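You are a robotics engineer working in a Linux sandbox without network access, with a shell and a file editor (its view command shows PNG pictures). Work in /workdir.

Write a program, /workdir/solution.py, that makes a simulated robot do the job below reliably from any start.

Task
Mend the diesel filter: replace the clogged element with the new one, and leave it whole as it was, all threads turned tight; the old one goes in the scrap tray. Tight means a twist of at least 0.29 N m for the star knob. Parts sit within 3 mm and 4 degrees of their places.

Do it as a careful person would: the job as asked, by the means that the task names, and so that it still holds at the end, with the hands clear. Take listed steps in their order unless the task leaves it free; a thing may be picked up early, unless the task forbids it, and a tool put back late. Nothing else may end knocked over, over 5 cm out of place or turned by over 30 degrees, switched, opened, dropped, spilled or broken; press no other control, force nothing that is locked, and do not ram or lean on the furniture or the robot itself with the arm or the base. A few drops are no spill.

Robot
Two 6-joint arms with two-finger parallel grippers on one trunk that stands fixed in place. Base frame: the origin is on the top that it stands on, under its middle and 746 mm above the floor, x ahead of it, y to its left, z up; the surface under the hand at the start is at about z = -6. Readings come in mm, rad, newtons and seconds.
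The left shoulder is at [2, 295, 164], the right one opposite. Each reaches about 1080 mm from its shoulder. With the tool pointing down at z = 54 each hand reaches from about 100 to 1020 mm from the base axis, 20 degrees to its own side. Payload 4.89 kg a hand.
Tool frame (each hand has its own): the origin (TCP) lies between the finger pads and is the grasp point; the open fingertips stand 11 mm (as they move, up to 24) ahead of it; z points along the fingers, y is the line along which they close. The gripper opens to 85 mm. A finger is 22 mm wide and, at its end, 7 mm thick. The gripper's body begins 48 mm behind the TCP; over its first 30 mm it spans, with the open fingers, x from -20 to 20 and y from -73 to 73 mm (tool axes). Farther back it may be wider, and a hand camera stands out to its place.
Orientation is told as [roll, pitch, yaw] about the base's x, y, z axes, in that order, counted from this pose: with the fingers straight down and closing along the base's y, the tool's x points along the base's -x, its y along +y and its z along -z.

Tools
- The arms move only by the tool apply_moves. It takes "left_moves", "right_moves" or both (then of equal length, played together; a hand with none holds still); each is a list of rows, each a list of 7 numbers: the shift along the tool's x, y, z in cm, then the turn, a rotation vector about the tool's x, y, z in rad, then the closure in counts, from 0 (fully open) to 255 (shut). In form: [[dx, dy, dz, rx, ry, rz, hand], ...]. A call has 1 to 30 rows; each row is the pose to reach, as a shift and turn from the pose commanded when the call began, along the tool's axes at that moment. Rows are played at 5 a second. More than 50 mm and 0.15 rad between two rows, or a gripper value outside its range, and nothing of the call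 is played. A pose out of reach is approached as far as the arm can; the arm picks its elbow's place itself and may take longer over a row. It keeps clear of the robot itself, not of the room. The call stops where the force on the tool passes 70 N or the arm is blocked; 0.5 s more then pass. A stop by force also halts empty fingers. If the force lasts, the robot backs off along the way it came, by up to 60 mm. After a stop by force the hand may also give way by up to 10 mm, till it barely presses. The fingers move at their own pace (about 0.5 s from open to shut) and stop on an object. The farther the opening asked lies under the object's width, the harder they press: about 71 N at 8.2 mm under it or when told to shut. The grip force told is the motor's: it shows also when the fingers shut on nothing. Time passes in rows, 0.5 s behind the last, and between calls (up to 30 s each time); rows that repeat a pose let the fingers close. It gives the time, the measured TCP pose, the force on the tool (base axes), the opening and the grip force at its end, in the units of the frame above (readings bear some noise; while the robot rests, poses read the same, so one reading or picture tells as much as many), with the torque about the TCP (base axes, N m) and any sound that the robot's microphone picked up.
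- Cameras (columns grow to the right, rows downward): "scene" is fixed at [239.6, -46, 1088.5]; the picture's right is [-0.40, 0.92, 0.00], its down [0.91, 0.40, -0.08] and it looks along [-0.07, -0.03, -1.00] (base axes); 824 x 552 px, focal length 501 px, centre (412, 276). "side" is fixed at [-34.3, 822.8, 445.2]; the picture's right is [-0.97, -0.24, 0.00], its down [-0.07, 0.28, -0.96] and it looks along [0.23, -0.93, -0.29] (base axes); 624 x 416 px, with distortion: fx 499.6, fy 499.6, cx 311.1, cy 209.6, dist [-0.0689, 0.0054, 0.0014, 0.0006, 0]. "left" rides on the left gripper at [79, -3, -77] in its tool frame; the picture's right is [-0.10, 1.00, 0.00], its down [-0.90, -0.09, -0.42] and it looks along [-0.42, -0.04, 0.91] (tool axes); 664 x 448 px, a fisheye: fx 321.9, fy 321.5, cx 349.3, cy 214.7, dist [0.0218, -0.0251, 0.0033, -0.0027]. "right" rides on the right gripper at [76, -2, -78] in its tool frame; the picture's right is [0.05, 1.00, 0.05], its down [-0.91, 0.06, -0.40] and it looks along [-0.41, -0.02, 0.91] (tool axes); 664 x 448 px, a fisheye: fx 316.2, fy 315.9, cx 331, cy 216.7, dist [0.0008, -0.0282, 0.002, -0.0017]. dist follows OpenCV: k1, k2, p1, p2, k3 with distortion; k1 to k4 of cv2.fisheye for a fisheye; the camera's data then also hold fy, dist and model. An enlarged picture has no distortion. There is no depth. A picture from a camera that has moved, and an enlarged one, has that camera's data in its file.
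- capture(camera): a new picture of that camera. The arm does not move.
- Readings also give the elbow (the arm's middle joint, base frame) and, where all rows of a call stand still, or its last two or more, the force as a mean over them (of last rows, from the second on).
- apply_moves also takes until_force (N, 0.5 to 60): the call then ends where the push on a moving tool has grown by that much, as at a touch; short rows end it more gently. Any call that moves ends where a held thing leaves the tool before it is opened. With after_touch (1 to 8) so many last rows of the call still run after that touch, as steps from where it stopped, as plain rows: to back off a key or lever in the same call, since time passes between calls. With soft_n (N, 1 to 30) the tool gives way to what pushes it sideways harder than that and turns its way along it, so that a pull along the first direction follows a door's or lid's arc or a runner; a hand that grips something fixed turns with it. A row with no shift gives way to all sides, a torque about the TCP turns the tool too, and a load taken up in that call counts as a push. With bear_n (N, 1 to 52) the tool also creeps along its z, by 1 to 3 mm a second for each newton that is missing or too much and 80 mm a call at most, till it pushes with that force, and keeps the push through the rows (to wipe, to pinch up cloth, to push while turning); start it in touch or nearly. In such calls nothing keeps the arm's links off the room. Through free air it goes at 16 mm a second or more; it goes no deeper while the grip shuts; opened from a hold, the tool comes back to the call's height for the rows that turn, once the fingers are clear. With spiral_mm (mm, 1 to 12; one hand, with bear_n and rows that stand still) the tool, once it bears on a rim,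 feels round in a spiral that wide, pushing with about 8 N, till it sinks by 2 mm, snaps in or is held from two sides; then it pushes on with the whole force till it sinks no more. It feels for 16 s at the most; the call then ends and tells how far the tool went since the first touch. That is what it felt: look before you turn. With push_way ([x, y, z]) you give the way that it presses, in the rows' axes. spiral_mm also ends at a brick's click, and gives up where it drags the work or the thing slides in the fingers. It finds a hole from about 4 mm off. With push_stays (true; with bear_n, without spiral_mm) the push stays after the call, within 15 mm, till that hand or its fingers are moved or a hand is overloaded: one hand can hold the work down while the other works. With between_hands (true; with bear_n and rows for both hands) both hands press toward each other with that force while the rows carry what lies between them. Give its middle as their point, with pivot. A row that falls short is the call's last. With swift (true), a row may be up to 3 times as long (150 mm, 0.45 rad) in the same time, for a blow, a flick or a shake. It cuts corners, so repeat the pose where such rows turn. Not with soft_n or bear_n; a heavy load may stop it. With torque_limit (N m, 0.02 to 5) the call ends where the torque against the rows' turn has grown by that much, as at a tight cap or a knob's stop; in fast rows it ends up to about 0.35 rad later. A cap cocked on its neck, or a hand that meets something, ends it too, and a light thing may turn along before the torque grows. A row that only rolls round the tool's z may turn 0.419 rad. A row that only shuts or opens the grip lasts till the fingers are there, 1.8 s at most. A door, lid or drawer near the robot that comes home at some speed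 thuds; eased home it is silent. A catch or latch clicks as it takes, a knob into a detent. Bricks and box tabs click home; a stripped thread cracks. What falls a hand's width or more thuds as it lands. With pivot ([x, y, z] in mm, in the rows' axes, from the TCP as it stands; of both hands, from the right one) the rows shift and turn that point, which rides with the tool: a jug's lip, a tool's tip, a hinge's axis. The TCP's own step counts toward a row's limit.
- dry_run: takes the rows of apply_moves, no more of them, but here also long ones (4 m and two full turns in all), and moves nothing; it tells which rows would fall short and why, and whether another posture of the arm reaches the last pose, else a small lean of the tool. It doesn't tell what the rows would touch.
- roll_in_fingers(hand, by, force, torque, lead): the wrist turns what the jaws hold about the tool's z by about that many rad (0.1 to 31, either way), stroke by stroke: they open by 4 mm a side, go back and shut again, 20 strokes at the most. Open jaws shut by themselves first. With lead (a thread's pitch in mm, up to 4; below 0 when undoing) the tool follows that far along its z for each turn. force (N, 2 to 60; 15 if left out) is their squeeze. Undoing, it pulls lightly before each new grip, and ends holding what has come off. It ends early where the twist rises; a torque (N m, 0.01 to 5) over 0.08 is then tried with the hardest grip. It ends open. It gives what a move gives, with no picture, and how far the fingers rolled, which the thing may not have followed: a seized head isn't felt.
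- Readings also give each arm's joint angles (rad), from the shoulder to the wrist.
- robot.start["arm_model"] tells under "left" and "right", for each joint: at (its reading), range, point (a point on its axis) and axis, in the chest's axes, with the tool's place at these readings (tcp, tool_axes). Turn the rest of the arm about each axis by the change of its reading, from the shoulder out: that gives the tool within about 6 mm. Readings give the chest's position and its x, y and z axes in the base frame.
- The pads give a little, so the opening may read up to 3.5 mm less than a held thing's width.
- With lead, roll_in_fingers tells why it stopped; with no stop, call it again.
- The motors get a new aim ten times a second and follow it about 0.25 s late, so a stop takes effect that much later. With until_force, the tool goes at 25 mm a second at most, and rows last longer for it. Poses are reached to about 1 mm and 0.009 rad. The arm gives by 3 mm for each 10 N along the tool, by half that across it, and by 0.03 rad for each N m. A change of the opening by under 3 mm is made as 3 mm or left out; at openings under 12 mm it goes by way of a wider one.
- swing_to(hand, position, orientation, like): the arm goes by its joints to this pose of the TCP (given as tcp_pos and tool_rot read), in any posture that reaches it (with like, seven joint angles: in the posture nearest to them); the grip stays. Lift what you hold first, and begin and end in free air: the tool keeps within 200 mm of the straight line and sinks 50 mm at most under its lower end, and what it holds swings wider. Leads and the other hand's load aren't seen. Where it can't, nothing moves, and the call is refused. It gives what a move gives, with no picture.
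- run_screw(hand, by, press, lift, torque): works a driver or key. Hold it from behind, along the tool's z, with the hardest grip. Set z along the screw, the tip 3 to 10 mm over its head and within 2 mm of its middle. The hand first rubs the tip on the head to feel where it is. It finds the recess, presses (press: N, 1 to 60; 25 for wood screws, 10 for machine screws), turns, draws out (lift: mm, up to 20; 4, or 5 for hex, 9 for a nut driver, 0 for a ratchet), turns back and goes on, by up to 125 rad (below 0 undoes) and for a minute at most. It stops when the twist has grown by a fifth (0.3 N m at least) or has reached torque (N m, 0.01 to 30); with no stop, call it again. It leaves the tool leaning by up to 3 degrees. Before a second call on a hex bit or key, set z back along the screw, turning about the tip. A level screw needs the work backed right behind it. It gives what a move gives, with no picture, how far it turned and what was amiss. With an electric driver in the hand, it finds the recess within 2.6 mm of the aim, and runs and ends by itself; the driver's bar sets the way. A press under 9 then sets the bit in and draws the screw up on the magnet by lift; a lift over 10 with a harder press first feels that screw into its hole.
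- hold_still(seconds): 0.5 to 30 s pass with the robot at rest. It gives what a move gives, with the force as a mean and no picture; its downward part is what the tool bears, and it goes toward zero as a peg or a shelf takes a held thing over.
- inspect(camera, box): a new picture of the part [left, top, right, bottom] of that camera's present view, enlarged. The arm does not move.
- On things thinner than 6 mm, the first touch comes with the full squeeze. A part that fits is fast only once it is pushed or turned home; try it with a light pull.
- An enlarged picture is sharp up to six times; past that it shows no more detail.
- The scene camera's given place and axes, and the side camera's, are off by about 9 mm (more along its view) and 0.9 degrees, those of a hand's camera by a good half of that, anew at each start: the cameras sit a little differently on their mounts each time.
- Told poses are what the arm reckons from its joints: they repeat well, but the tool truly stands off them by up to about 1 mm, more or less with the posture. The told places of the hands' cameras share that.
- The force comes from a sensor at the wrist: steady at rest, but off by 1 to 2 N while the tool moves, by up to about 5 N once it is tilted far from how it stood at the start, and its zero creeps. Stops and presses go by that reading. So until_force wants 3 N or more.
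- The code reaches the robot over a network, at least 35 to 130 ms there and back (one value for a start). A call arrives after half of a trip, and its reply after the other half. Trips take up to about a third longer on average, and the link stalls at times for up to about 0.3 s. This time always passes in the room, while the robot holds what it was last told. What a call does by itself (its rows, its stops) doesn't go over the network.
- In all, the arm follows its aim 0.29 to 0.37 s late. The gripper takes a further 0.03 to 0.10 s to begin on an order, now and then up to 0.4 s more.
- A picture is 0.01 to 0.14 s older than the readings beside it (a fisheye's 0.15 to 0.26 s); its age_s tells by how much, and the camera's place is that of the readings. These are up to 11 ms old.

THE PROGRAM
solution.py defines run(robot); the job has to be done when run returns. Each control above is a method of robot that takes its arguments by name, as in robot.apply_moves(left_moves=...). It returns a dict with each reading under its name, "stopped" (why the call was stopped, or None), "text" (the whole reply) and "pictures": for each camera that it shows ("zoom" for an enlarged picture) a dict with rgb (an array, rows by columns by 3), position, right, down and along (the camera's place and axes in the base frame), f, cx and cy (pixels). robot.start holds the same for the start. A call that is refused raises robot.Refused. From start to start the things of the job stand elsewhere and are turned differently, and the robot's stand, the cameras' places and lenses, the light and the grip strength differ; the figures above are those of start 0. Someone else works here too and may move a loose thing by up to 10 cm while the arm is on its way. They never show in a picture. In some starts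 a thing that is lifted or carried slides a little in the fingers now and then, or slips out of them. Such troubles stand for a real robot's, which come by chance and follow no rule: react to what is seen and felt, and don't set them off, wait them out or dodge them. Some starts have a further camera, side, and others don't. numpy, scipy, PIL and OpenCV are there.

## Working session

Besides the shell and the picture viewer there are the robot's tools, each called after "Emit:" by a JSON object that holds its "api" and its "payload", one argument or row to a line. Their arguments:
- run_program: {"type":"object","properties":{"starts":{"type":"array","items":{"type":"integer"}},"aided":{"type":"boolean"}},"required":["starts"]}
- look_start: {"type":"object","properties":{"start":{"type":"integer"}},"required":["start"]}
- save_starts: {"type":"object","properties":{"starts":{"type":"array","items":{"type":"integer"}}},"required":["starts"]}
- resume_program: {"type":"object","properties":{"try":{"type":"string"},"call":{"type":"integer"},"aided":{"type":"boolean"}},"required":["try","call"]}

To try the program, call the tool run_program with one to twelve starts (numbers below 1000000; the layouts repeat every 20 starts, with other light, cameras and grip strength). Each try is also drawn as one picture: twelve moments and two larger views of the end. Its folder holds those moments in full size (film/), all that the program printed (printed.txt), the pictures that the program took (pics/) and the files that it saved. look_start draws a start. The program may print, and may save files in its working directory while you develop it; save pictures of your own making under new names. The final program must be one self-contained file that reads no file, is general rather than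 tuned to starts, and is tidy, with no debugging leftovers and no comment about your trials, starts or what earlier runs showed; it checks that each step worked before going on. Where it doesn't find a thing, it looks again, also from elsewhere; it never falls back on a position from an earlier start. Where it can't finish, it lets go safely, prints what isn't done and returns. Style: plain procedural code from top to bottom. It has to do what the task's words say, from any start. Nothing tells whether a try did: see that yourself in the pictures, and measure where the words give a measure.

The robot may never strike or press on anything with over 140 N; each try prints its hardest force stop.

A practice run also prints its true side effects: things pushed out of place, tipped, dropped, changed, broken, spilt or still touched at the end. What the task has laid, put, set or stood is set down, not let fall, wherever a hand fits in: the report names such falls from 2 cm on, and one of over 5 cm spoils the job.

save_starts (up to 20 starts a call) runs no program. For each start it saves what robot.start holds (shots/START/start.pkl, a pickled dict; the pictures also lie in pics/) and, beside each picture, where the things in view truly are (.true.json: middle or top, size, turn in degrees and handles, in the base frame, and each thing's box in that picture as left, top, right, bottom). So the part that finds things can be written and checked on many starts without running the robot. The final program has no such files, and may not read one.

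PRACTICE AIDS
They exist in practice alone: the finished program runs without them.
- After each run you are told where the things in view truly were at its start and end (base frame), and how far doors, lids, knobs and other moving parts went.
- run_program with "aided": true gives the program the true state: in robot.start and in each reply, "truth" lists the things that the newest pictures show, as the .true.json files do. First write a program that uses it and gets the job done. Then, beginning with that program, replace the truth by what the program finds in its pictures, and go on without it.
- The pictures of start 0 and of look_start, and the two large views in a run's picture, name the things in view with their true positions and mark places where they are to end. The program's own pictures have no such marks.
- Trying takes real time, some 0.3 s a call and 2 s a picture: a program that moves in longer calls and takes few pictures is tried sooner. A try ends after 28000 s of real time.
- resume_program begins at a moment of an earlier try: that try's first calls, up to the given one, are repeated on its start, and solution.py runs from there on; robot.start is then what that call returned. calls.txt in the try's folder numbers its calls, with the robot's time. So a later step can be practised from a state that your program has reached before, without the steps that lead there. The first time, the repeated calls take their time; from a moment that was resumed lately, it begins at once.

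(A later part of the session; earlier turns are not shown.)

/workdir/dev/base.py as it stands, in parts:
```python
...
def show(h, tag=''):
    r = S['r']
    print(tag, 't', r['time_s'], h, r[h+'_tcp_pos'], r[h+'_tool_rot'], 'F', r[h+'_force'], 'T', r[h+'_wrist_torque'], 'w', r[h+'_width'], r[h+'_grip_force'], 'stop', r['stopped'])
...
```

Emit:
{"api": "run_program", "payload": {
  "starts": [0,2,3,4],
  "aided": true
}}

```text
start 0: the program ran to its end; ended at 649 s after 360 calls; force stops 0; side effects: none; picture: runs/008_start0/film.png
truly, at the start (base frame, mm): diesel filter housing middle [214.0, -53.0, 75.0], turned -177.0 degrees; element middle [91.0, -223.0, 36.0], turned 20.0 degrees; filter cover middle [214.0, -53.0, 109.0], turned -177.0 degrees; star knob middle [213.0, -54.0, 150.0], turned -124.0 degrees; scrap top [251.0, 182.0, -2.0], turned -93.0 degrees; leaflet middle [516.0, -66.0, 122.0], turned -92.0 degrees; diesel element carton middle [542.0, 360.0, 46.0], turned 138.0 degrees; scrap tray middle [251.0, 182.0, 11.0], turned -93.0 degrees
truly, at the end (base frame, mm): diesel filter housing middle [208.0, -43.0, 75.0], turned -177.0 degrees; filter cover middle [208.0, -43.0, 109.0], turned 174.0 degrees; star knob middle [260.0, -249.0, 6.0], turned 157.0 degrees; scrap top [251.0, 182.0, -2.0], turned -93.0 degrees; leaflet middle [516.0, -66.0, 122.0], turned -92.0 degrees
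211 !! mount Failed('the new element does not go into its seat')
303 !! lift_off Failed("the hand did not get to [213. -54. 214.]: stopped in row 1 (left hand): the force on the tool changed by as much as was asked; the commanded pose now lies on the row's line, as far along as th
315 !! lift_off Failed("the hand did not get to [211. -51. 215.]: stopped in row 1 (left hand): the force on the tool changed by as much as was asked; the commanded pose now lies on the row's line, as far along as th
327 !! lift_off Failed("the hand did not get to [210. -49. 214.]: stopped in row 1 (left hand): the force on the tool changed by as much as was asked; the commanded pose now lies on the row's line, as far along as th
339 !! lift_off Failed("the hand did not get to [209. -49. 215.]: stopped in row 1 (left hand): the force on the tool changed by as much as was asked; the commanded pose now lies on the row's line, as far along as th
349 !! lift_off Failed("the hand did not get to [207. -45. 213.]: stopped in row 1 (left hand): the force on the tool changed by as much as was asked; the commanded pose now lies on the row's line, as far along as th
Stopped: the hand did not get to [207. -45. 213.]: stopped in row 1 (left hand): the force on the tool changed by as much as was asked; the commanded pose now lies on the row's line, as far along as the tool got. Not done: fitting the knob, tightening the knob
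calls 360 cpu 18

start 2: the program ran to its end; ended at 459 s after 272 calls; force stops 0; side effects: none; picture: runs/008_start2/film.png
truly, at the start (base frame, mm): diesel filter housing middle [440.0, -43.0, 72.0], turned -92.0 degrees; element middle [217.0, -35.0, 36.0], turned 64.0 degrees; filter cover middle [440.0, -43.0, 103.0], turned -92.0 degrees; star knob middle [441.0, -43.0, 142.0], turned 52.0 degrees; scrap top [325.0, 226.0, 0.0], turned -103.0 degrees; leaflet middle [644.0, 50.0, 120.0], turned -91.0 degrees; scrap tray middle [325.0, 226.0, 13.0], turned -103.0 degrees; diesel element carton middle [515.0, 458.0, 46.0], turned -119.0 degrees
truly, at the end (base frame, mm): diesel filter housing middle [434.0, -38.0, 72.0], turned -92.0 degrees; element middle [434.0, -38.0, 68.0], turned 80.0 degrees; filter cover middle [434.0, -38.0, 103.0], turned -95.0 degrees; star knob middle [254.0, -145.0, 8.0], turned -144.0 degrees; clogged element middle [324.0, 227.0, 40.0], turned 4.0 degrees; timing gear middle [98.0, 161.0, 9.0], turned -44.0 degrees; scrap tray middle [325.0, 226.0, 13.0], turned -103.0 degrees; leaflet middle [644.0, 50.0, 120.0], turned -91.0 degrees
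214 !! lift_off Failed("the hand did not get to [441. -41. 203.]: stopped in row 1 (left hand): the force on the tool changed by as much as was asked; the commanded pose now lies on the row's line, as far along as th
226 !! lift_off Failed("the hand did not get to [439. -40. 203.]: stopped in row 1 (left hand): the force on the tool changed by as much as was asked; the commanded pose now lies on the row's line, as far along as th
238 !! lift_off Failed("the hand did not get to [438. -40. 203.]: stopped in row 1 (left hand): the force on the tool changed by as much as was asked; the commanded pose now lies on the row's line, as far along as th
248 !! lift_off Failed("the hand did not get to [437. -40. 203.]: stopped in row 1 (left hand): the force on the tool changed by as much as was asked; the commanded pose now lies on the row's line, as far along as th
260 !! lift_off Failed("the hand did not get to [435. -38. 203.]: stopped in row 1 (left hand): the force on the tool changed by as much as was asked; the commanded pose now lies on the row's line, as far along as th
Stopped: the hand did not get to [435. -38. 203.]: stopped in row 1 (left hand): the force on the tool changed by as much as was asked; the commanded pose now lies on the row's line, as far along as the tool got. Not done: fitting the knob, tightening the knob
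calls 272 cpu 11

start 3: the program ran to its end; ended at 596 s after 371 calls; force stops 0; side effects: none; picture: runs/008_start3/film.png
truly, at the start (base frame, mm): diesel filter housing middle [223.0, -72.0, 76.0], turned -161.0 degrees; element middle [250.0, -230.0, 36.0], turned 130.0 degrees; filter cover middle [223.0, -72.0, 111.0], turned -161.0 degrees; star knob middle [222.0, -72.0, 152.0], turned -161.0 degrees; scrap top [242.0, 257.0, -3.0], turned -98.0 degrees; leaflet middle [532.0, 64.0, 129.0], turned -92.0 degrees; diesel element carton middle [436.0, 362.0, 44.0], turned -134.0 degrees
truly, at the end (base frame, mm): diesel filter housing middle [217.0, -60.0, 76.0], turned -162.0 degrees; element middle [217.0, -60.0, 71.0], turned 97.0 degrees; filter cover middle [217.0, -60.0, 111.0], turned -167.0 degrees; star knob middle [381.0, -244.0, 5.0], turned 66.0 degrees; scrap top [242.0, 257.0, -3.0], turned -98.0 degrees; leaflet middle [532.0, 64.0, 129.0], turned -92.0 degrees
260 !! lift_off Failed("the hand did not get to [220. -69. 219.]: stopped in row 1 (left hand): the force on the tool changed by as much as was asked; the commanded pose now lies on the row's line, as far along as th
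301 !! lift_off Failed("the hand did not get to [220. -67. 219.]: stopped in row 1 (left hand): the force on the tool changed by as much as was asked; the commanded pose now lies on the row's line, as far along as th
341 !! lift_off Failed("the hand did not get to [222. -66. 220.]: stopped in row 1 (left hand): the force on the tool changed by as much as was asked; the commanded pose now lies on the row's line, as far along as th
351 !! lift_off Failed("the hand did not get to [220. -64. 220.]: stopped in row 1 (left hand): the force on the tool changed by as much as was asked; the commanded pose now lies on the row's line, as far along as th
361 !! lift_off Failed("the hand did not get to [218. -61. 220.]: stopped in row 1 (left hand): the force on the tool changed by as much as was asked; the commanded pose now lies on the row's line, as far along as th
Stopped: the hand did not get to [218. -61. 220.]: stopped in row 1 (left hand): the force on the tool changed by as much as was asked; the commanded pose now lies on the row's line, as far along as the tool got. Not done: fitting the knob, tightening the knob
calls 371 cpu 11

start 4: the program ran to its end; ended at 531 s after 272 calls; force stops 0; side effects: none; picture: runs/008_start4/film.png
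truly, at the start (base frame, mm): diesel filter housing middle [283.0, -88.0, 81.0], turned -59.0 degrees; element middle [315.0, -289.0, 42.0], turned 142.0 degrees; filter cover middle [283.0, -88.0, 116.0], turned -59.0 degrees; star knob middle [284.0, -89.0, 157.0], turned -59.0 degrees; scrap top [329.0, 139.0, 3.0], turned -90.0 degrees; diesel element carton middle [524.0, 275.0, 48.0], turned 156.0 degrees; leaflet middle [581.0, -175.0, 137.0], turned -98.0 degrees; scrap tray middle [329.0, 139.0, 17.0], turned -90.0 degrees
truly, at the end (base frame, mm): diesel filter housing middle [283.0, -88.0, 81.0], turned -59.0 degrees; element middle [311.0, -300.0, 42.0], turned 144.0 degrees; filter cover middle [171.0, 54.0, 27.0], turned -49.0 degrees; star knob middle [169.0, -235.0, 11.0], turned 150.0 degrees; clogged element middle [331.0, 140.0, 46.0], turned 70.0 degrees; scrap top [329.0, 139.0, 3.0], turned -90.0 degrees; scrap tray middle [329.0, 139.0, 17.0], turned -90.0 degrees; timing gear middle [76.0, 245.0, 11.0], turned -47.0 degrees
190 !! take Slipped()
205 !! take Slipped()
232 !! find_filter Failed('the filter is not seen as it should be')
240 !! find_filter Failed('the filter is not seen as it should be')
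248 !! find_filter Failed('the filter is not seen as it should be')
256 !! find_filter Failed('the filter is not seen as it should be')
264 !! find_filter Failed('the filter is not seen as it should be')
Stopped: the filter is not seen as it should be. Not done: fitting the cover, fitting the knob, tightening the knob
calls 272 cpu 18
```

```bash
cd /workdir; cat > dev/show.sh <<'EOF'
#!/bin/bash
# show.sh run from to [width]
awk -v a=$2 -v b=$3 '$1>=a && $1<=b' /workdir/runs/$1/out.txt | sed -e 's/the force on the tool changed by as much as was asked.*/TOUCH/' -e 's/the torque grew by the amount asked.*/TORQUE/' -e 's/stopped in row/row/; s/ (left hand)//; s/until_force/uf/; s/  */ /g; s/, /,/g' | cut -c1-${4:-190}
EOF
chmod +x dev/show.sh; dev/show.sh 008_start0 0 50; echo; dev/show.sh 008_start0 165 212
```

```text
 0 0 > park
 1 0 . 3 [485.3,-281.7,399.9] [0.0,0.0,0.0] F [-0.2,0.1,-0.4] Tz 0.01 w 85.1 0.1 right joints allow a turn about the tool's z of: [2.967,-2.967]
 2 1 . 24 [102.5,-899.7,400.3] [0.005,0.0,-1.77] F [0.3,0.2,-0.3] Tz 0.0 w 85.1 0.0 right joints allow a turn about the tool's z of: [2.967,-2.967]
 3 7 . 13 [-315.1,-749.8,402.7] [0.0,-0.004,-2.7] F [0.2,-0.1,0.0] Tz 0.01 w 85.1 0.0 right joints allow a turn about the tool's z of: [2.967,-2.967]
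 3 10 > survey
 4 10 . 6 [309.6,169.8,369.9] [-0.002,0.002,-0.393] F [0.7,0.0,-0.2] Tz 0.0 w 85.1 0.1 left joints allow a turn about the tool's z of: [2.967,-2.967]
 5 12 = search [0.8]
 6 12 . 7 [301.2,-49.6,370.0] [0.002,0.002,-0.838] F [0.1,0.9,0.1] Tz 0.0 w 85.1 0.0 left joints allow a turn about the tool's z of: [2.967,-2.967]
 7 15 = search [0.79]
 8 15 . 6 [259.9,-230.3,369.8] [0.005,-0.001,-1.07] F [0.3,-0.1,0.0] Tz 0.0 w 85.1 0.1 left joints allow a turn about the tool's z of: [2.967,-2.967]
 9 17 = search [0.35,0.32,0.29,0.22,0.18,0.15,0.13,0.12]
 9 17 > calibrate
 10 17 . 6 [213.6,-67.2,289.5] [-0.004,-0.002,-0.997] F [-0.1,-0.2,-0.2] Tz 0.0 w 85.1 0.1 left joints allow a turn about the tool's z of: [2.967,-2.967]
 11 20 = search [0.83]
 11 20 = fit_camera [1.67 1.97 1.17] [0.51 0.52 0.24] f -0.0004 [216.21 -53.8 1.47] err [ 2.21 -0.8 7.47] scale 0.9876 rel 0.9876
 12 20 . 13 [233.9,-49.9,237.6] [-0.002,0.249,0.227] F [-1.1,-0.2,0.1] Tz 0.02 w 85.1 0.1 left joints allow a turn about the tool's z of: [4.014,-1.92]
 13 24 = search [0.83]
 13 24 = fit_camera [0.22 0.14 0.21] [0.59 0.49 0.33] f 0.0029 [213.58 -52.34 3.27] err [-0.42 0.66 9.27] scale 0.9803 rel 0.9803
 14 24 . 4 [216.9,-65.0,219.9] [0.249,0.0,0.222] F [0.6,-0.2,1.2] Tz 0.03 w 85.1 0.1 left joints allow a turn about the tool's z of: [4.189,-1.745]
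 15 26 = search [0.73,0.73,0.73,0.68,0.39,0.11,0.1,0.09]
 15 26 = fit_camera [-1.14 -1.77 5.28] [0.56 0.55 0.51] f 0.0038 [213.21 -53.66 -3.83] err [-0.79 -0.66 2.17] scale 0.9844 rel 0.9844
 16 26 . 10 [191.1,-113.0,208.8] [0.005,0.005,-0.679] F [0.4,0.6,-0.4] Tz 0.01 w 85.1 0.0 left joints allow a turn about the tool's z of: [3.316,-2.618]
 17 32 = search [0.76]
 17 32 = fit_camera [-1.64 -1.88 6.32] [0.52 0.67 0.5 ] f -0.0006 [213.27 -53.75 -3.95] err [-0.73 -0.75 2.05] scale 0.9848 rel 0.9848
 18 32 . 6 [276.5,-56.2,209.3] [-0.007,-0.003,-1.286] F [-0.2,-0.3,-0.3] Tz 0.0 w 85.1 0.0 left joints allow a turn about the tool's z of: [2.618,-3.316]
 19 35 = search [0.81]
 19 35 = fit_camera [-0.58 -1.38 5.84] [0.67 0.44 0.41] f 0.0025 [213.05 -53.56 -2.91] err [-0.95 -0.56 3.09] scale 0.9803 rel 0.9803
 20 35 . 10 [224.0,-61.4,212.6] [-0.249,0.005,-2.178] F [0.1,-0.6,0.0] Tz 0.0 w 85.1 0.1 left joints allow a turn about the tool's z of: [1.745,-4.189]
 21 38 = search [0.79]
 21 38 = fit_camera [-0.46 -1.31 5.5 ] [0.69 0.4 0.39] f 0.0038 [213.03 -53.54 -2.83] err [-0.97 -0.54 3.17] scale 0.9804 rel 0.9804
 22 38 . 4 [221.0,-42.3,213.0] [0.004,-0.248,-2.183] F [0.3,-0.5,-0.9] Tz -0.02 w 85.1 0.0 left joints allow a turn about the tool's z of: [1.571,-4.363]
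 23 40 = search [0.83]
 23 40 = fit_camera [-0.41 -1.36 5.54] [0.67 0.39 0.4 ] f 0.0038 [213.05 -53.54 -2.83] err [-0.95 -0.54 3.17] scale 0.9805 rel 0.9805
 24 40 . 13 [213.1,-54.1,194.1] [0.0,0.004,-0.984] F [0.2,0.4,0.0] Tz 0.01 w 85.1 0.0 left joints allow a turn about the tool's z of: [2.967,-2.967]
 25 45 = search [0.83]
 25 45 = fit_camera [-0.61 -1.42 5.81] [0.65 0.45 0.41] f 0.0022 [213.07 -53.52 -2.79] err [-0.93 -0.52 3.21] scale 0.9806 rel 0.9806
 25 45 = see_plate_turn 0.04
 25 45 = see_tray True [-0.21 -1.02 7.21]
 25 45 = search [0.93]
 25 45 = see_loose new element True [ 91.52 -224.1 -2.75] [0. 0. 1.] err [ 0.52 -1.1 3.25]
 25 45 > move_part knob
 25 45 > take knob
 25 45 > unscrew
 25 45 > grip_knob -2.2
 25 45 > find_filter
 26 45 . 2 [213.0,-53.8,208.5] [0.0,0.003,-0.986] F [-0.1,0.3,-0.5] Tz 0.0 w 64.3 0.0 left joints allow a turn about the tool's z of: [2.967,-2.967]
 27 47 . 3 [241.1,-94.6,217.7] [-0.002,-0.005,-0.978] F [-0.1,0.3,0.0] Tz 0.0 w 64.3 0.0 left joints allow a turn about the tool's z of: [2.967,-2.967]
 28 48 = search [0.82]
 28 48 = see_filter ['old element','cover','knob'] True [213.18 -53.59 -2.79] err [-0.82 -0.59 3.21]
 28 48 = see_knob_on_stud gap 1.3 true 138.0 plate -177.0 knob -124.0
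 28 48 = see_knob_on_stud gap 1.3 true 138.0 plate -177.0 knob -124.0
 29 48 . 20 [212.7,-54.9,208.3] [0.0,-0.003,2.906] F [-0.1,0.4,0.1] Tz 0.0 w 64.3 0.0 left joints allow a turn about the tool's z of: [0.524,-5.411]
 30 53 . 3 {'uf': 8} [212.8,-54.0,167.2] [0.0,-0.003,2.908] F [0.1,0.8,0.9] Tz 0.01 w 64.3 0.1 left joints allow a turn about the tool's z of: [0.524,-5.411]
 31 56 . 1 [213.3,-52.6,167.2] [-0.005,-0.002,2.908] F [1.4,4.6,1.5] Tz 0.0 w 39.0 70.6 left joints allow a turn about the tool's z of: [0.524,-5.411]
 32 58 . 4 {'bear_n': 30.0} [213.3,-52.7,167.1] [-0.005,0.0,2.908] F [-2.2,11.7,31.2] Tz 0.03 w 39.0 70.8 left joints allow a turn about the tool's z of: [0.524,-5.411]
 33 60 . 30 {'bear_n': 30.0} [213.6,-53.6,167.5] [-0.005,-0.002,1.021] F [-5.6,9.8,31.0] Tz -0.04 w 39.0 70.6 left joints allow a turn about the tool's z of: [5.061,-1.047]
 34 66 . 5 {'bear_n': 1} [213.6,-53.6,167.6] [-0.007,-0.002,1.023] F [-1.7,3.3,1.3] Tz -0.03 w 39.0 70.9 left joints allow a turn about the tool's z of: [5.061,-1.047]
 35 68 . 6 {'uf': 4} [213.6,-53.6,167.6] [-0.009,-0.002,1.023] F [-1.7,3.7,0.5] Tz -0.01 w 39.0 70.7 left joints allow a turn about the tool's z of: [5.061,-1.047] | row 3: TOUCH
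 36 70 . 1 [213.5,-53.6,167.5] [-0.01,-0.002,1.023] F [-0.1,0.6,0.1] Tz -0.01 w 64.6 0.1 left joints allow a turn about the tool's z of: [5.061,-1.047]
 36 71 > grip_knob -2.2
 37 71 . 11 [213.7,-54.7,167.2] [0.005,0.002,3.1] F [0.2,0.6,-0.1] Tz 0.01 w 64.6 0.0 left joints allow a turn about the tool's z of: [0.873,-5.236]
 38 74 = search [0.76]
 38 74 = see_filter ['old element','cover','knob'] True [213.11 -53.57 -2.79] err [-0.89 -0.57 3.21]
 38 74 = see_knob_on_stud gap 2.7 true 139.0 plate -177.0 knob 125.0
 39 74 . 3 [213.1,-53.5,168.9] [0.005,0.002,-3.06] F [0.1,0.3,0.2] Tz -0.01 w 64.6 0.0 left joints allow a turn about the tool's z of: [0.873,-5.061]
 40 76 . 2 [212.7,-52.5,169.1] [-0.003,0.0,-3.051] F [-0.3,0.2,0.0] Tz -0.01 w 64.6 0.1 left joints allow a turn about the tool's z of: [0.873,-5.061]
 41 77 . 2 [213.8,-52.7,168.1] [-0.004,0.0,-3.059] F [0.1,0.3,0.2] Tz 0.0 w 64.6 0.1 left joints allow a turn about the tool's z of: [0.873,-5.061]
 42 78 . 1 [213.9,-53.6,168.6] [-0.004,0.002,-3.059] F [0.2,-2.8,1.8] Tz 0.03 w 39.0 71.0 left joints allow a turn about the tool's z of: [0.873,-5.061]
 43 80 . 4 {'bear_n': 8} [213.8,-53.6,168.6] [-0.005,0.003,-3.059] F [-1.3,-1.3,7.2] Tz 0.0 w 39.0 70.9 left joints allow a turn about the tool's z of: [0.873,-5.061]
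 44 82 . 30 {'bear_n': 8} [212.1,-53.8,169.5] [-0.009,0.009,1.335] F [-1.5,2.8,7.2] Tz -0.03 w 39.0 70.3 left joints allow a turn about the tool's z of: [5.236,-0.698]
 45 89 . 5 {'bear_n': 1} [212.0,-53.8,169.5] [-0.011,0.01,1.339] F [-1.2,2.1,2.9] Tz -0.01 w 39.0 69.7 left joints allow a turn about the tool's z of: [5.236,-0.698]
 46 91 . 6 {'uf': 4} [212.0,-53.7,169.5] [-0.012,0.01,1.339] F [-0.1,1.2,0.1] Tz 0.0 w 39.0 70.1 left joints allow a turn about the tool's z of: [5.236,-0.698] | row 4: TOUCH
 47 92 . 1 [212.1,-53.8,169.5] [0.0,0.009,1.339] F [0.4,0.2,-0.4] Tz -0.01 w 64.0 0.1 left joints allow a turn about the tool's z of: [5.236,-0.698]
 47 93 > grip_knob -2.2
 48 93 . 12 [212.0,-53.8,169.1] [0.005,-0.004,3.1] F [0.4,-0.4,0.8] Tz 0.01 w 64.0 0.0 left joints allow a turn about the tool's z of: [0.873,-5.236]
 49 96 = search [0.73]
 49 96 = see_filter ['old element','cover','knob'] True [213.14 -53.4 -2.79] err [-0.86 -0.4 3.21]
 49 96 = see_knob_on_stud gap 3.6 true 140.0 plate -177.0 knob 17.0
 50 96 . 2 [213.4,-53.0,169.8] [0.002,0.005,3.119] F [0.3,0.5,-0.2] Tz 0.0 w 64.0 0.0 left joints allow a turn about the tool's z of: [0.873,-5.236]

165 335 . 2 [213.8,-54.3,252.3] [0.003,0.032,-0.981] F [0.2,0.2,-0.2] Tz 0.01 w 54.1 48.5 left joints allow a turn about the tool's z of: [2.967,-2.967]
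166 337 . 2 [212.6,-53.6,252.1] [0.003,0.032,-0.981] F [0.5,-0.2,0.1] Tz 0.02 w 54.1 48.2 left joints allow a turn about the tool's z of: [2.967,-2.967]
167 338 . 2 [213.7,-53.1,252.0] [0.002,0.023,-0.981] F [0.3,0.0,-0.6] Tz 0.01 w 54.1 48.2 left joints allow a turn about the tool's z of: [2.967,-2.967]
168 339 . 5 {'uf': 5} [213.1,-53.3,130.8] [0.002,0.023,-0.981] F [1.8,-0.3,1.0] Tz 0.03 w 54.1 48.9 left joints allow a turn about the tool's z of: [2.967,-2.967]
169 345 . 13 {'uf': 4} [212.8,-53.3,126.6] [0.002,0.024,-0.981] F [0.4,0.7,-0.7] Tz 0.01 w 54.1 48.5 left joints allow a turn about the tool's z of: [2.967,-2.967] | row 4: TOUCH
170 347 = see_held new element True [-2.43 0.07 84.74] lean [ 1.53 -0.03] err [ 0.09 -0.92 -2.83] 1
170 347 = lower_onto False gap 11.3
170 347 > lift_off
171 347 . 5 {'uf': 10} [213.3,-54.1,269.0] [0.001,0.033,-0.981] F [0.4,0.8,-0.5] Tz 0.0 w 54.1 47.8 left joints allow a turn about the tool's z of: [2.967,-2.967]
171 354 > find_filter
172 354 . 3 [241.5,-95.6,278.7] [-0.002,0.001,-0.981] F [-0.3,0.8,0.0] Tz 0.0 w 54.1 48.4 left joints allow a turn about the tool's z of: [2.967,-2.967]
173 355 = search [0.97]
173 355 = see_filter [] True [213.3 -54.08 -2.79] err [-0.7 -1.08 3.21]
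173 355 = see_held new element True [-3.69 -0.44 85.09] lean [2.22 0.07] err [-2.44 -1.64 -1.61] 1
174 355 . 3 [212.6,-52.7,260.0] [0.003,0.035,-0.981] F [0.5,-0.4,-0.5] Tz 0.01 w 54.1 48.7 left joints allow a turn about the tool's z of: [2.967,-2.967]
175 356 = see_held new element True [-3.31 -0.44 84.98] lean [2.29 0.12] err [-0.59 -0.9 -2.98] 1
176 356 . 2 [212.4,-52.8,252.6] [0.003,0.044,-0.981] F [-0.2,-0.6,-0.3] Tz 0.02 w 54.1 47.9 left joints allow a turn about the tool's z of: [2.967,-2.967]
177 358 . 2 [213.4,-53.2,251.7] [0.003,0.044,-0.981] F [-0.8,-0.5,-0.3] Tz 0.0 w 54.1 47.8 left joints allow a turn about the tool's z of: [2.967,-2.967]
178 359 . 2 [212.9,-52.3,252.4] [0.002,0.035,-0.981] F [-0.1,-0.1,-0.2] Tz 0.0 w 54.1 48.4 left joints allow a turn about the tool's z of: [2.967,-2.967]
179 360 . 5 {'uf': 5} [213.0,-53.3,130.2] [0.003,0.031,-0.981] F [1.8,-0.3,0.0] Tz 0.02 w 54.1 48.8 left joints allow a turn about the tool's z of: [2.967,-2.967] | row 5: TOUCH
180 366 = see_held new element True [-2.97 -0.41 84.5 ] lean [2.05 0.12] err [ 0.04 -1.15 -2.65] 1
180 366 = lower_onto False gap 15.1
180 366 > lift_off
181 366 . 5 {'uf': 10} [212.6,-53.3,269.0] [0.003,0.031,-0.981] F [0.2,0.1,-0.8] Tz -0.02 w 54.1 48.2 left joints allow a turn about the tool's z of: [2.967,-2.967]
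181 374 > find_filter
182 374 . 3 [241.8,-95.5,278.1] [-0.002,0.004,-0.981] F [0.5,0.4,-1.1] Tz 0.0 w 54.1 48.1 left joints allow a turn about the tool's z of: [2.967,-2.967]
183 375 = search [0.97]
183 375 = see_filter [] True [213.28 -53.97 -2.79] err [-0.72 -0.97 3.21]
183 375 = see_held new element True [-3.79 -0.32 84.85] lean [2.49 0.11] err [-2.36 -1.22 -2.24] 1
184 375 . 3 [214.0,-54.9,259.8] [0.005,0.042,-0.981] F [1.1,0.3,-0.4] Tz 0.02 w 54.1 48.9 left joints allow a turn about the tool's z of: [2.967,-2.967]
185 377 = see_held new element True [-3.57 -0.63 84.87] lean [2.5 0.16] err [-0.08 -1.52 -2.86] 2
186 377 . 2 [214.1,-55.0,252.5] [0.005,0.042,-0.981] F [0.9,0.3,-0.2] Tz 0.01 w 54.1 48.4 left joints allow a turn about the tool's z of: [2.967,-2.967]
187 378 . 2 [214.1,-55.0,252.6] [0.005,0.042,-0.981] F [0.6,0.3,-0.3] Tz 0.01 w 54.1 48.6 left joints allow a turn about the tool's z of: [2.967,-2.967]
188 380 . 2 [215.0,-55.6,251.5] [-0.004,0.044,-0.981] F [0.1,-0.2,-0.1] Tz 0.0 w 54.1 48.4 left joints allow a turn about the tool's z of: [2.967,-2.967]
189 381 . 5 {'uf': 5} [213.6,-54.0,149.6] [0.004,0.042,-0.981] F [-1.2,1.0,-1.6] Tz -0.01 w 54.1 48.9 left joints allow a turn about the tool's z of: [2.967,-2.967] | row 4: TOUCH
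190 386 = see_held new element True [-1.18 -0.51 84.01] lean [1.25 0.16] err [ 1.89 -1.05 -3.54] 2
190 386 = lower_onto False gap 35.1
190 386 > lift_off
191 386 . 4 {'uf': 10} [215.0,-54.8,268.1] [0.006,0.042,-0.981] F [-0.1,-0.2,-0.4] Tz -0.01 w 54.1 48.0 left joints allow a turn about the tool's z of: [2.967,-2.967]
191 393 > find_filter
192 393 . 3 [241.2,-95.2,277.7] [-0.002,0.005,-0.981] F [0.4,0.4,-0.4] Tz 0.02 w 54.1 48.4 left joints allow a turn about the tool's z of: [2.967,-2.967]
193 394 = search [0.96]
193 394 = see_filter [] True [213.31 -54.05 -2.79] err [-0.69 -1.05 3.21]
193 394 = see_held new element True [-3.96 -0.39 85.68] lean [1.33 0.19] err [-2.41 -0.79 -1.01] 1
194 394 . 3 [212.8,-51.9,260.4] [0.002,0.023,-0.981] F [0.1,-0.1,0.0] Tz 0.0 w 54.1 47.7 left joints allow a turn about the tool's z of: [2.967,-2.967]
195 396 = see_held new element True [-1.37 -0.38 84.39] lean [1.26 0.1 ] err [ 1.36 -1.15 -1.97] 0
196 396 . 2 [214.8,-53.6,252.0] [0.002,0.023,-0.981] F [0.6,0.3,0.0] Tz 0.02 w 54.1 48.7 left joints allow a turn about the tool's z of: [2.967,-2.967]
197 397 . 2 [214.7,-53.6,252.0] [0.002,0.023,-0.981] F [0.6,0.5,0.1] Tz 0.02 w 54.1 48.2 left joints allow a turn about the tool's z of: [2.967,-2.967]
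198 398 . 2 [214.8,-53.6,250.8] [0.002,0.023,-0.981] F [-0.4,-0.2,0.1] Tz 0.01 w 54.1 48.3 left joints allow a turn about the tool's z of: [2.967,-2.967]
199 400 . 5 {'uf': 5} [214.3,-53.2,189.8] [-0.003,0.026,-0.983] F [-2.9,1.0,-1.9] Tz 0.01 w 54.1 48.3 left joints allow a turn about the tool's z of: [2.967,-2.967] | row 3: TOUCH
200 403 = see_held new element True [-1.27 -0.65 84.29] lean [1.21 0.18] err [ 1.21 -1.61 -2.47] 1
200 403 = lower_onto False gap 75.0
200 403 > lift_off
201 403 . 3 {'uf': 10} [215.2,-53.5,269.3] [0.001,0.017,-0.981] F [0.4,-0.1,-0.6] Tz -0.01 w 54.1 48.5 left joints allow a turn about the tool's z of: [2.967,-2.967]
201 407 > find_filter
202 407 . 3 [240.7,-96.0,278.0] [0.0,0.0,-0.981] F [0.1,0.2,-0.4] Tz -0.01 w 54.1 47.8 left joints allow a turn about the tool's z of: [2.967,-2.967]
203 409 = search [0.96]
203 409 = see_filter [] True [213.21 -54.01 -2.79] err [-0.79 -1.01 3.21]
203 409 = see_held new element True [-1.63 -0.24 84.33] lean [ 1.4 -0.1] err [-0.07 -0.76 -2.67] 1
204 409 . 3 [212.9,-53.9,259.1] [0.004,0.023,-0.981] F [0.5,-0.5,0.1] Tz 0.01 w 54.1 48.9 left joints allow a turn about the tool's z of: [2.967,-2.967]
205 410 = see_held new element True [-1.28 -0.66 84.1 ] lean [1.15 0.03] err [ 1.42 -1.17 -2.97] 1
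206 410 . 2 [212.3,-55.1,251.8] [-0.005,0.024,-0.99] F [0.1,-0.1,0.0] Tz 0.0 w 54.1 48.8 left joints allow a turn about the tool's z of: [2.967,-2.967]
207 412 . 2 [213.2,-54.5,250.5] [0.003,0.023,-0.981] F [0.0,-0.1,0.0] Tz 0.02 w 54.1 47.9 left joints allow a turn about the tool's z of: [2.967,-2.967]
208 413 . 2 [213.0,-54.5,251.3] [0.002,0.014,-0.981] F [0.1,-0.3,-0.1] Tz 0.0 w 54.1 48.3 left joints allow a turn about the tool's z of: [2.967,-2.967]
209 414 . 5 {'uf': 5} [213.1,-53.9,190.5] [0.005,0.023,-0.981] F [-0.1,2.4,-1.6] Tz -0.01 w 54.1 48.4 left joints allow a turn about the tool's z of: [2.967,-2.967] | row 3: TOUCH
210 418 = see_held new element True [-1.06 -0.57 84.49] lean [1.24 0.04] err [ 1.51 -0.83 -1.98] 1
210 418 = lower_onto False gap 75.5
210 418 > lift_off
211 418 . 3 {'uf': 10} [212.9,-54.7,268.8] [0.002,0.014,-0.981] F [0.1,0.5,-0.8] Tz -0.02 w 54.1 48.6 left joints allow a turn about the tool's z of: [2.967,-2.967]
211 422 !! mount Failed('the new element does not go into its seat')
211 422 > take new element
211 422 > mount
211 422 > find_filter
212 422 . 3 [241.3,-95.2,278.5] [-0.007,0.007,-0.981] F [-0.1,0.3,-0.2] Tz 0.0 w 54.1 48.8 left joints allow a turn about the tool's z of: [2.967,-2.967]
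```

```bash
cd /workdir; dev/show.sh 008_start4 178 232 260
```

```text
178 366 = see_tray True [1. 1. 7.76]
178 366 > move_part new element
178 366 > take new element
178 366 > pick_up new element
178 366 > find_loose new element
179 366 . 13 [316.4,-288.5,216.8] [-0.004,0.002,-0.84] F [0.8,0.6,-0.8] Tz -0.02 w 84.8 0.0 left joints allow a turn about the tool's z of: [3.142,-2.793]
180 370 = search [0.86]
180 370 = see_loose new element True [ 314.74 -287.59 2.53] [0. 0. 1.] err [-0.26 1.41 4.53]
181 370 . 2 [314.5,-287.7,217.0] [0.004,0.002,-0.839] F [0.3,1.1,-1.5] Tz -0.03 w 84.8 0.1 left joints allow a turn about the tool's z of: [3.142,-2.793]
182 371 . 4 {'uf': 8} [315.1,-287.2,124.1] [-0.003,-0.007,-0.848] F [0.2,0.0,-0.1] Tz -0.02 w 84.8 0.0 left joints allow a turn about the tool's z of: [3.142,-2.793]
183 376 = search [0.84]
183 376 = see_loose new element True [ 314.18 -287.15 1.67] [0. 0. 1.] err [-0.82 1.85 3.67]
184 376 . 2 [314.5,-288.2,118.1] [0.004,0.001,-0.839] F [0.7,0.7,-0.8] Tz -0.01 w 84.8 0.0 left joints allow a turn about the tool's z of: [3.142,-2.793]
185 377 . 2 [314.6,-286.7,117.9] [-0.005,0.002,-0.848] F [-0.1,0.1,-0.7] Tz -0.03 w 84.8 0.0 left joints allow a turn about the tool's z of: [3.142,-2.793]
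186 378 . 2 [313.6,-287.3,118.0] [0.005,0.001,-0.84] F [0.9,0.5,-1.1] Tz -0.02 w 84.8 0.0 left joints allow a turn about the tool's z of: [3.142,-2.793]
187 379 . 2 {'uf': 6} [314.1,-287.1,88.7] [-0.005,0.001,-0.848] F [-0.7,0.7,-0.3] Tz 0.0 w 84.8 0.0 left joints allow a turn about the tool's z of: [3.142,-2.793]
188 382 = search [0.85]
188 382 = see_loose new element True [ 314.54 -287.18 1.33] [0. 0. 1.] err [-0.46 1.82 3.33]
189 382 . 1 [314.1,-287.1,89.0] [-0.005,0.001,-0.848] F [0.6,1.1,-0.2] Tz -0.01 w 56.0 62.8 left joints allow a turn about the tool's z of: [3.142,-2.793]
190 384 . 11 [314.0,-287.0,196.8] [-0.005,-0.002,-0.848] F [1.3,-0.2,-1.7] Tz -0.01 w 48.4 0.0 left joints allow a turn about the tool's z of: [3.142,-2.793] | row 6: the held thing left the tool; the commanded pose is now the measured one
190 386 !! take Slipped()
191 386 . 1 [314.0,-287.0,197.2] [-0.005,-0.002,-0.848] F [0.5,-0.2,-1.9] Tz -0.02 w 85.2 0.1 left joints allow a turn about the tool's z of: [3.142,-2.793]
192 387 > find_filter
193 387 . 2 [314.1,-286.9,216.2] [-0.005,-0.002,-0.848] F [0.3,-0.3,-1.4] Tz -0.02 w 85.2 0.1 left joints allow a turn about the tool's z of: [3.142,-2.793]
194 388 . 6 [314.4,-127.1,226.9] [0.002,0.002,-0.906] F [0.1,0.0,-0.4] Tz -0.03 w 85.2 0.2 left joints allow a turn about the tool's z of: [2.967,-2.967]
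195 390 = search [0.59,0.58,0.58,0.58]
195 390 = search [0.58,0.58,0.58,0.34,0.32,0.1,0.07,0.07]
195 390 = see_filter ['new element'] False [283.28 -87.34 1.76] err [0.28 0.66 3.76]
195 390 = search [0.97]
195 390 = see_filter [] True [283.09 -86.98 1.76] err [0.09 1.02 3.76]
195 390 > take new element
195 390 > pick_up new element
195 390 > find_loose new element
196 390 . 6 [313.1,-286.4,216.9] [-0.004,-0.002,-0.646] F [0.3,0.0,-0.9] Tz -0.01 w 85.2 0.1 left joints allow a turn about the tool's z of: [3.316,-2.618]
197 393 = search [0.86]
197 393 = see_loose new element True [ 310.41 -298.42 2. ] [0. 0. 1.] err [0.41 0.58 4. ]
198 393 . 3 [310.7,-299.0,216.4] [0.005,0.0,-0.855] F [0.9,0.6,-0.8] Tz -0.01 w 85.2 0.1 left joints allow a turn about the tool's z of: [3.142,-2.793]
199 394 . 4 {'uf': 8} [309.8,-298.5,123.9] [-0.003,0.0,-0.857] F [0.6,0.3,-0.1] Tz -0.03 w 85.2 0.0 left joints allow a turn about the tool's z of: [3.142,-2.793]
200 399 = search [0.85]
200 399 = see_loose new element True [ 311.57 -299.73 -0.11] [0. 0. 1.] err [ 1.57 -0.73 1.89]
201 399 . 2 [311.5,-299.7,116.0] [-0.005,0.0,-0.855] F [0.1,-0.1,-0.9] Tz -0.03 w 85.2 0.2 left joints allow a turn about the tool's z of: [3.142,-2.793]
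202 400 . 2 {'uf': 6} [311.7,-299.9,86.3] [0.006,0.002,-0.855] F [0.4,0.6,-0.9] Tz -0.03 w 85.2 0.1 left joints allow a turn about the tool's z of: [3.142,-2.793]
203 402 = search [0.83]
203 402 = see_loose new element True [ 309.73 -297.74 1.09] [0. 0. 1.] err [-0.27 1.26 3.09]
204 402 . 1 [311.8,-299.9,86.6] [0.006,0.0,-0.855] F [-0.1,-0.3,-0.4] Tz 0.0 w 56.0 63.0 left joints allow a turn about the tool's z of: [3.142,-2.793]
205 404 . 11 [312.2,-299.4,180.7] [0.004,-0.002,-0.855] F [0.3,-0.2,-1.7] Tz -0.02 w 48.0 0.0 left joints allow a turn about the tool's z of: [3.142,-2.793] | row 6: the held thing left the tool; the commanded pose is now the measured one
205 406 !! take Slipped()
206 406 . 1 [312.2,-299.4,180.9] [0.004,-0.002,-0.855] F [0.6,-0.3,-1.7] Tz -0.02 w 85.2 0.0 left joints allow a turn about the tool's z of: [3.142,-2.793]
207 407 > find_filter
208 407 . 3 [312.6,-299.6,216.8] [0.004,-0.002,-0.855] F [0.9,0.7,-1.1] Tz -0.03 w 85.2 0.1 left joints allow a turn about the tool's z of: [3.142,-2.793]
209 409 . 6 [313.7,-126.0,226.8] [0.002,-0.004,-0.908] F [0.8,-0.4,-1.1] Tz -0.01 w 85.2 0.0 left joints allow a turn about the tool's z of: [2.967,-2.967]
210 411 = search [0.62,0.61,0.61,0.61]
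210 411 = see_filter ['new element'] True [282.94 -87.02 1.76] err [-0.06 0.98 3.76]
210 411 > find_filter
211 411 . 2 [313.7,-126.2,226.8] [0.002,0.005,-0.908] F [1.1,0.6,-1.3] Tz -0.01 w 85.2 0.2 left joints allow a turn about the tool's z of: [2.967,-2.967]
212 412 = search [0.62,0.62,0.62,0.62]
212 412 = see_filter ['new element'] True [283.2 -87.19 1.76] err [0.2 0.81 3.76]
212 412 > move_part cover
212 412 > take cover
212 412 > pick_up cover
212 412 > find_loose cover
213 412 . 7 [169.9,55.0,215.9] [-0.005,0.002,-0.717] F [1.1,0.7,-0.8] Tz -0.01 w 85.2 0.2 left joints allow a turn about the tool's z of: [3.142,-2.793]
214 415 = search [0.85]
214 415 = see_loose cover True [170.37 55.71 0.22] [0. 0. 1.] err [-0.63 0.71 2.22]
215 415 . 2 [170.7,55.5,217.0] [0.0,-0.004,-0.709] F [0.1,0.2,-0.1] Tz -0.02 w 64.0 0.0 left joints allow a turn about the tool's z of: [3.142,-2.793]
216 416 . 4 {'uf': 8} [169.7,56.2,101.0] [0.0,-0.002,-0.709] F [1.1,0.6,-0.2] Tz -0.01 w 64.0 0.1 left joints allow a turn about the tool's z of: [3.142,-2.793]
217 422 = search [0.82]
217 422 = see_loose cover True [170.3 55.61 -0.39] [0. 0. 1.] err [-0.7 0.61 1.61]
218 422 . 2 [170.4,55.2,94.8] [0.0,0.003,-0.714] F [-0.2,0.2,0.2] Tz 0.0 w 64.0 0.0 left joints allow a turn about the tool's z of: [3.142,-2.793]
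219 423 . 2 [170.4,55.2,94.8] [0.0,0.002,-0.714] F [0.0,0.3,0.1] Tz -0.01 w 64.0 0.1 left joints allow a turn about the tool's z of: [3.142,-2.793]
220 424 . 2 [170.4,56.2,95.5] [0.0,0.002,-0.705] F [0.6,0.5,-0.1] Tz -0.02 w 64.0 0.0 left joints allow a turn about the tool's z of: [3.142,-2.793]
221 426 . 2 {'uf': 6} [170.4,56.3,65.6] [0.0,-0.005,-0.714] F [0.5,0.8,0.0] Tz -0.02 w 64.0 0.2 left joints allow a turn about the tool's z of: [3.142,-2.793]
222 428 = search [0.81]
222 428 = see_loose cover True [170.21 55.52 -0.17] [0. 0. 1.] err [-0.79 0.52 1.83]
223 428 . 1 [170.4,56.3,65.7] [0.0,-0.005,-0.714] F [0.6,0.8,-0.5] Tz 0.0 w 36.9 63.4 left joints allow a turn about the tool's z of: [3.142,-2.793]
224 430 . 11 [170.1,55.4,258.4] [0.0,-0.005,-0.714] F [0.8,0.0,-1.6] Tz -0.05 w 36.9 63.4 left joints allow a turn about the tool's z of: [3.142,-2.793]
224 433 > mount
224 433 > find_filter
225 433 . 7 [314.4,-126.9,267.3] [0.002,0.002,-0.907] F [0.4,1.5,-1.4] Tz -0.03 w 36.9 64.0 left joints allow a turn about the tool's z of: [2.967,-2.967]
226 435 = search [0.49,0.49,0.38]
226 435 = search [0.49,0.44,0.43,0.41,0.22,0.15,0.11,0.1]
226 435 = see_filter ['new element'] False [283.2 -87.19 1.76] err [0.2 0.81 3.76]
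227 435 . 8 [333.1,-92.8,269.2] [-0.002,0.002,-0.112] F [0.6,0.4,-1.7] Tz -0.01 w 36.9 63.6 left joints allow a turn about the tool's z of: [3.665,-2.269]
228 438 = search [0.54,0.54,0.54]
228 438 = search [0.54,0.42,0.36,0.35,0.25,0.25,0.2,0.16]
228 438 = see_filter ['new element'] False [283.2 -87.19 1.76] err [0.2 0.81 3.76]
229 438 . 14 [276.4,-136.7,268.1] [0.002,0.004,-1.707] F [0.7,0.4,-1.7] Tz -0.02 w 36.9 62.9 left joints allow a turn about the tool's z of: [2.269,-3.665]
230 442 = search [0.51,0.51,0.51,0.5]
230 442 = search [0.51,0.51,0.45,0.3,0.3,0.17,0.09,0.08]
230 442 = see_filter ['new element'] False [283.2 -87.19 1.76] err [0.2 0.81 3.76]
231 442 . 20 [321.1,-55.2,268.1] [-0.002,0.005,0.689] F [-0.3,0.1,-1.6] Tz -0.01 w 36.9 63.8 left joints allow a turn about the tool's z of: [4.538,-1.396]
232 447 = search [0.59,0.59,0.59]
232 447 = search [0.59,0.59,0.29,0.26,0.25,0.2,0.09,0.04]
232 447 = see_filter ['new element'] False [283.2 -87.19 1.76] err [0.2 0.81 3.76]
232 447 !! find_filter Failed('the filter is not seen as it should be')
232 447 > take cover
232 447 > mount
232 447 > find_filter
```

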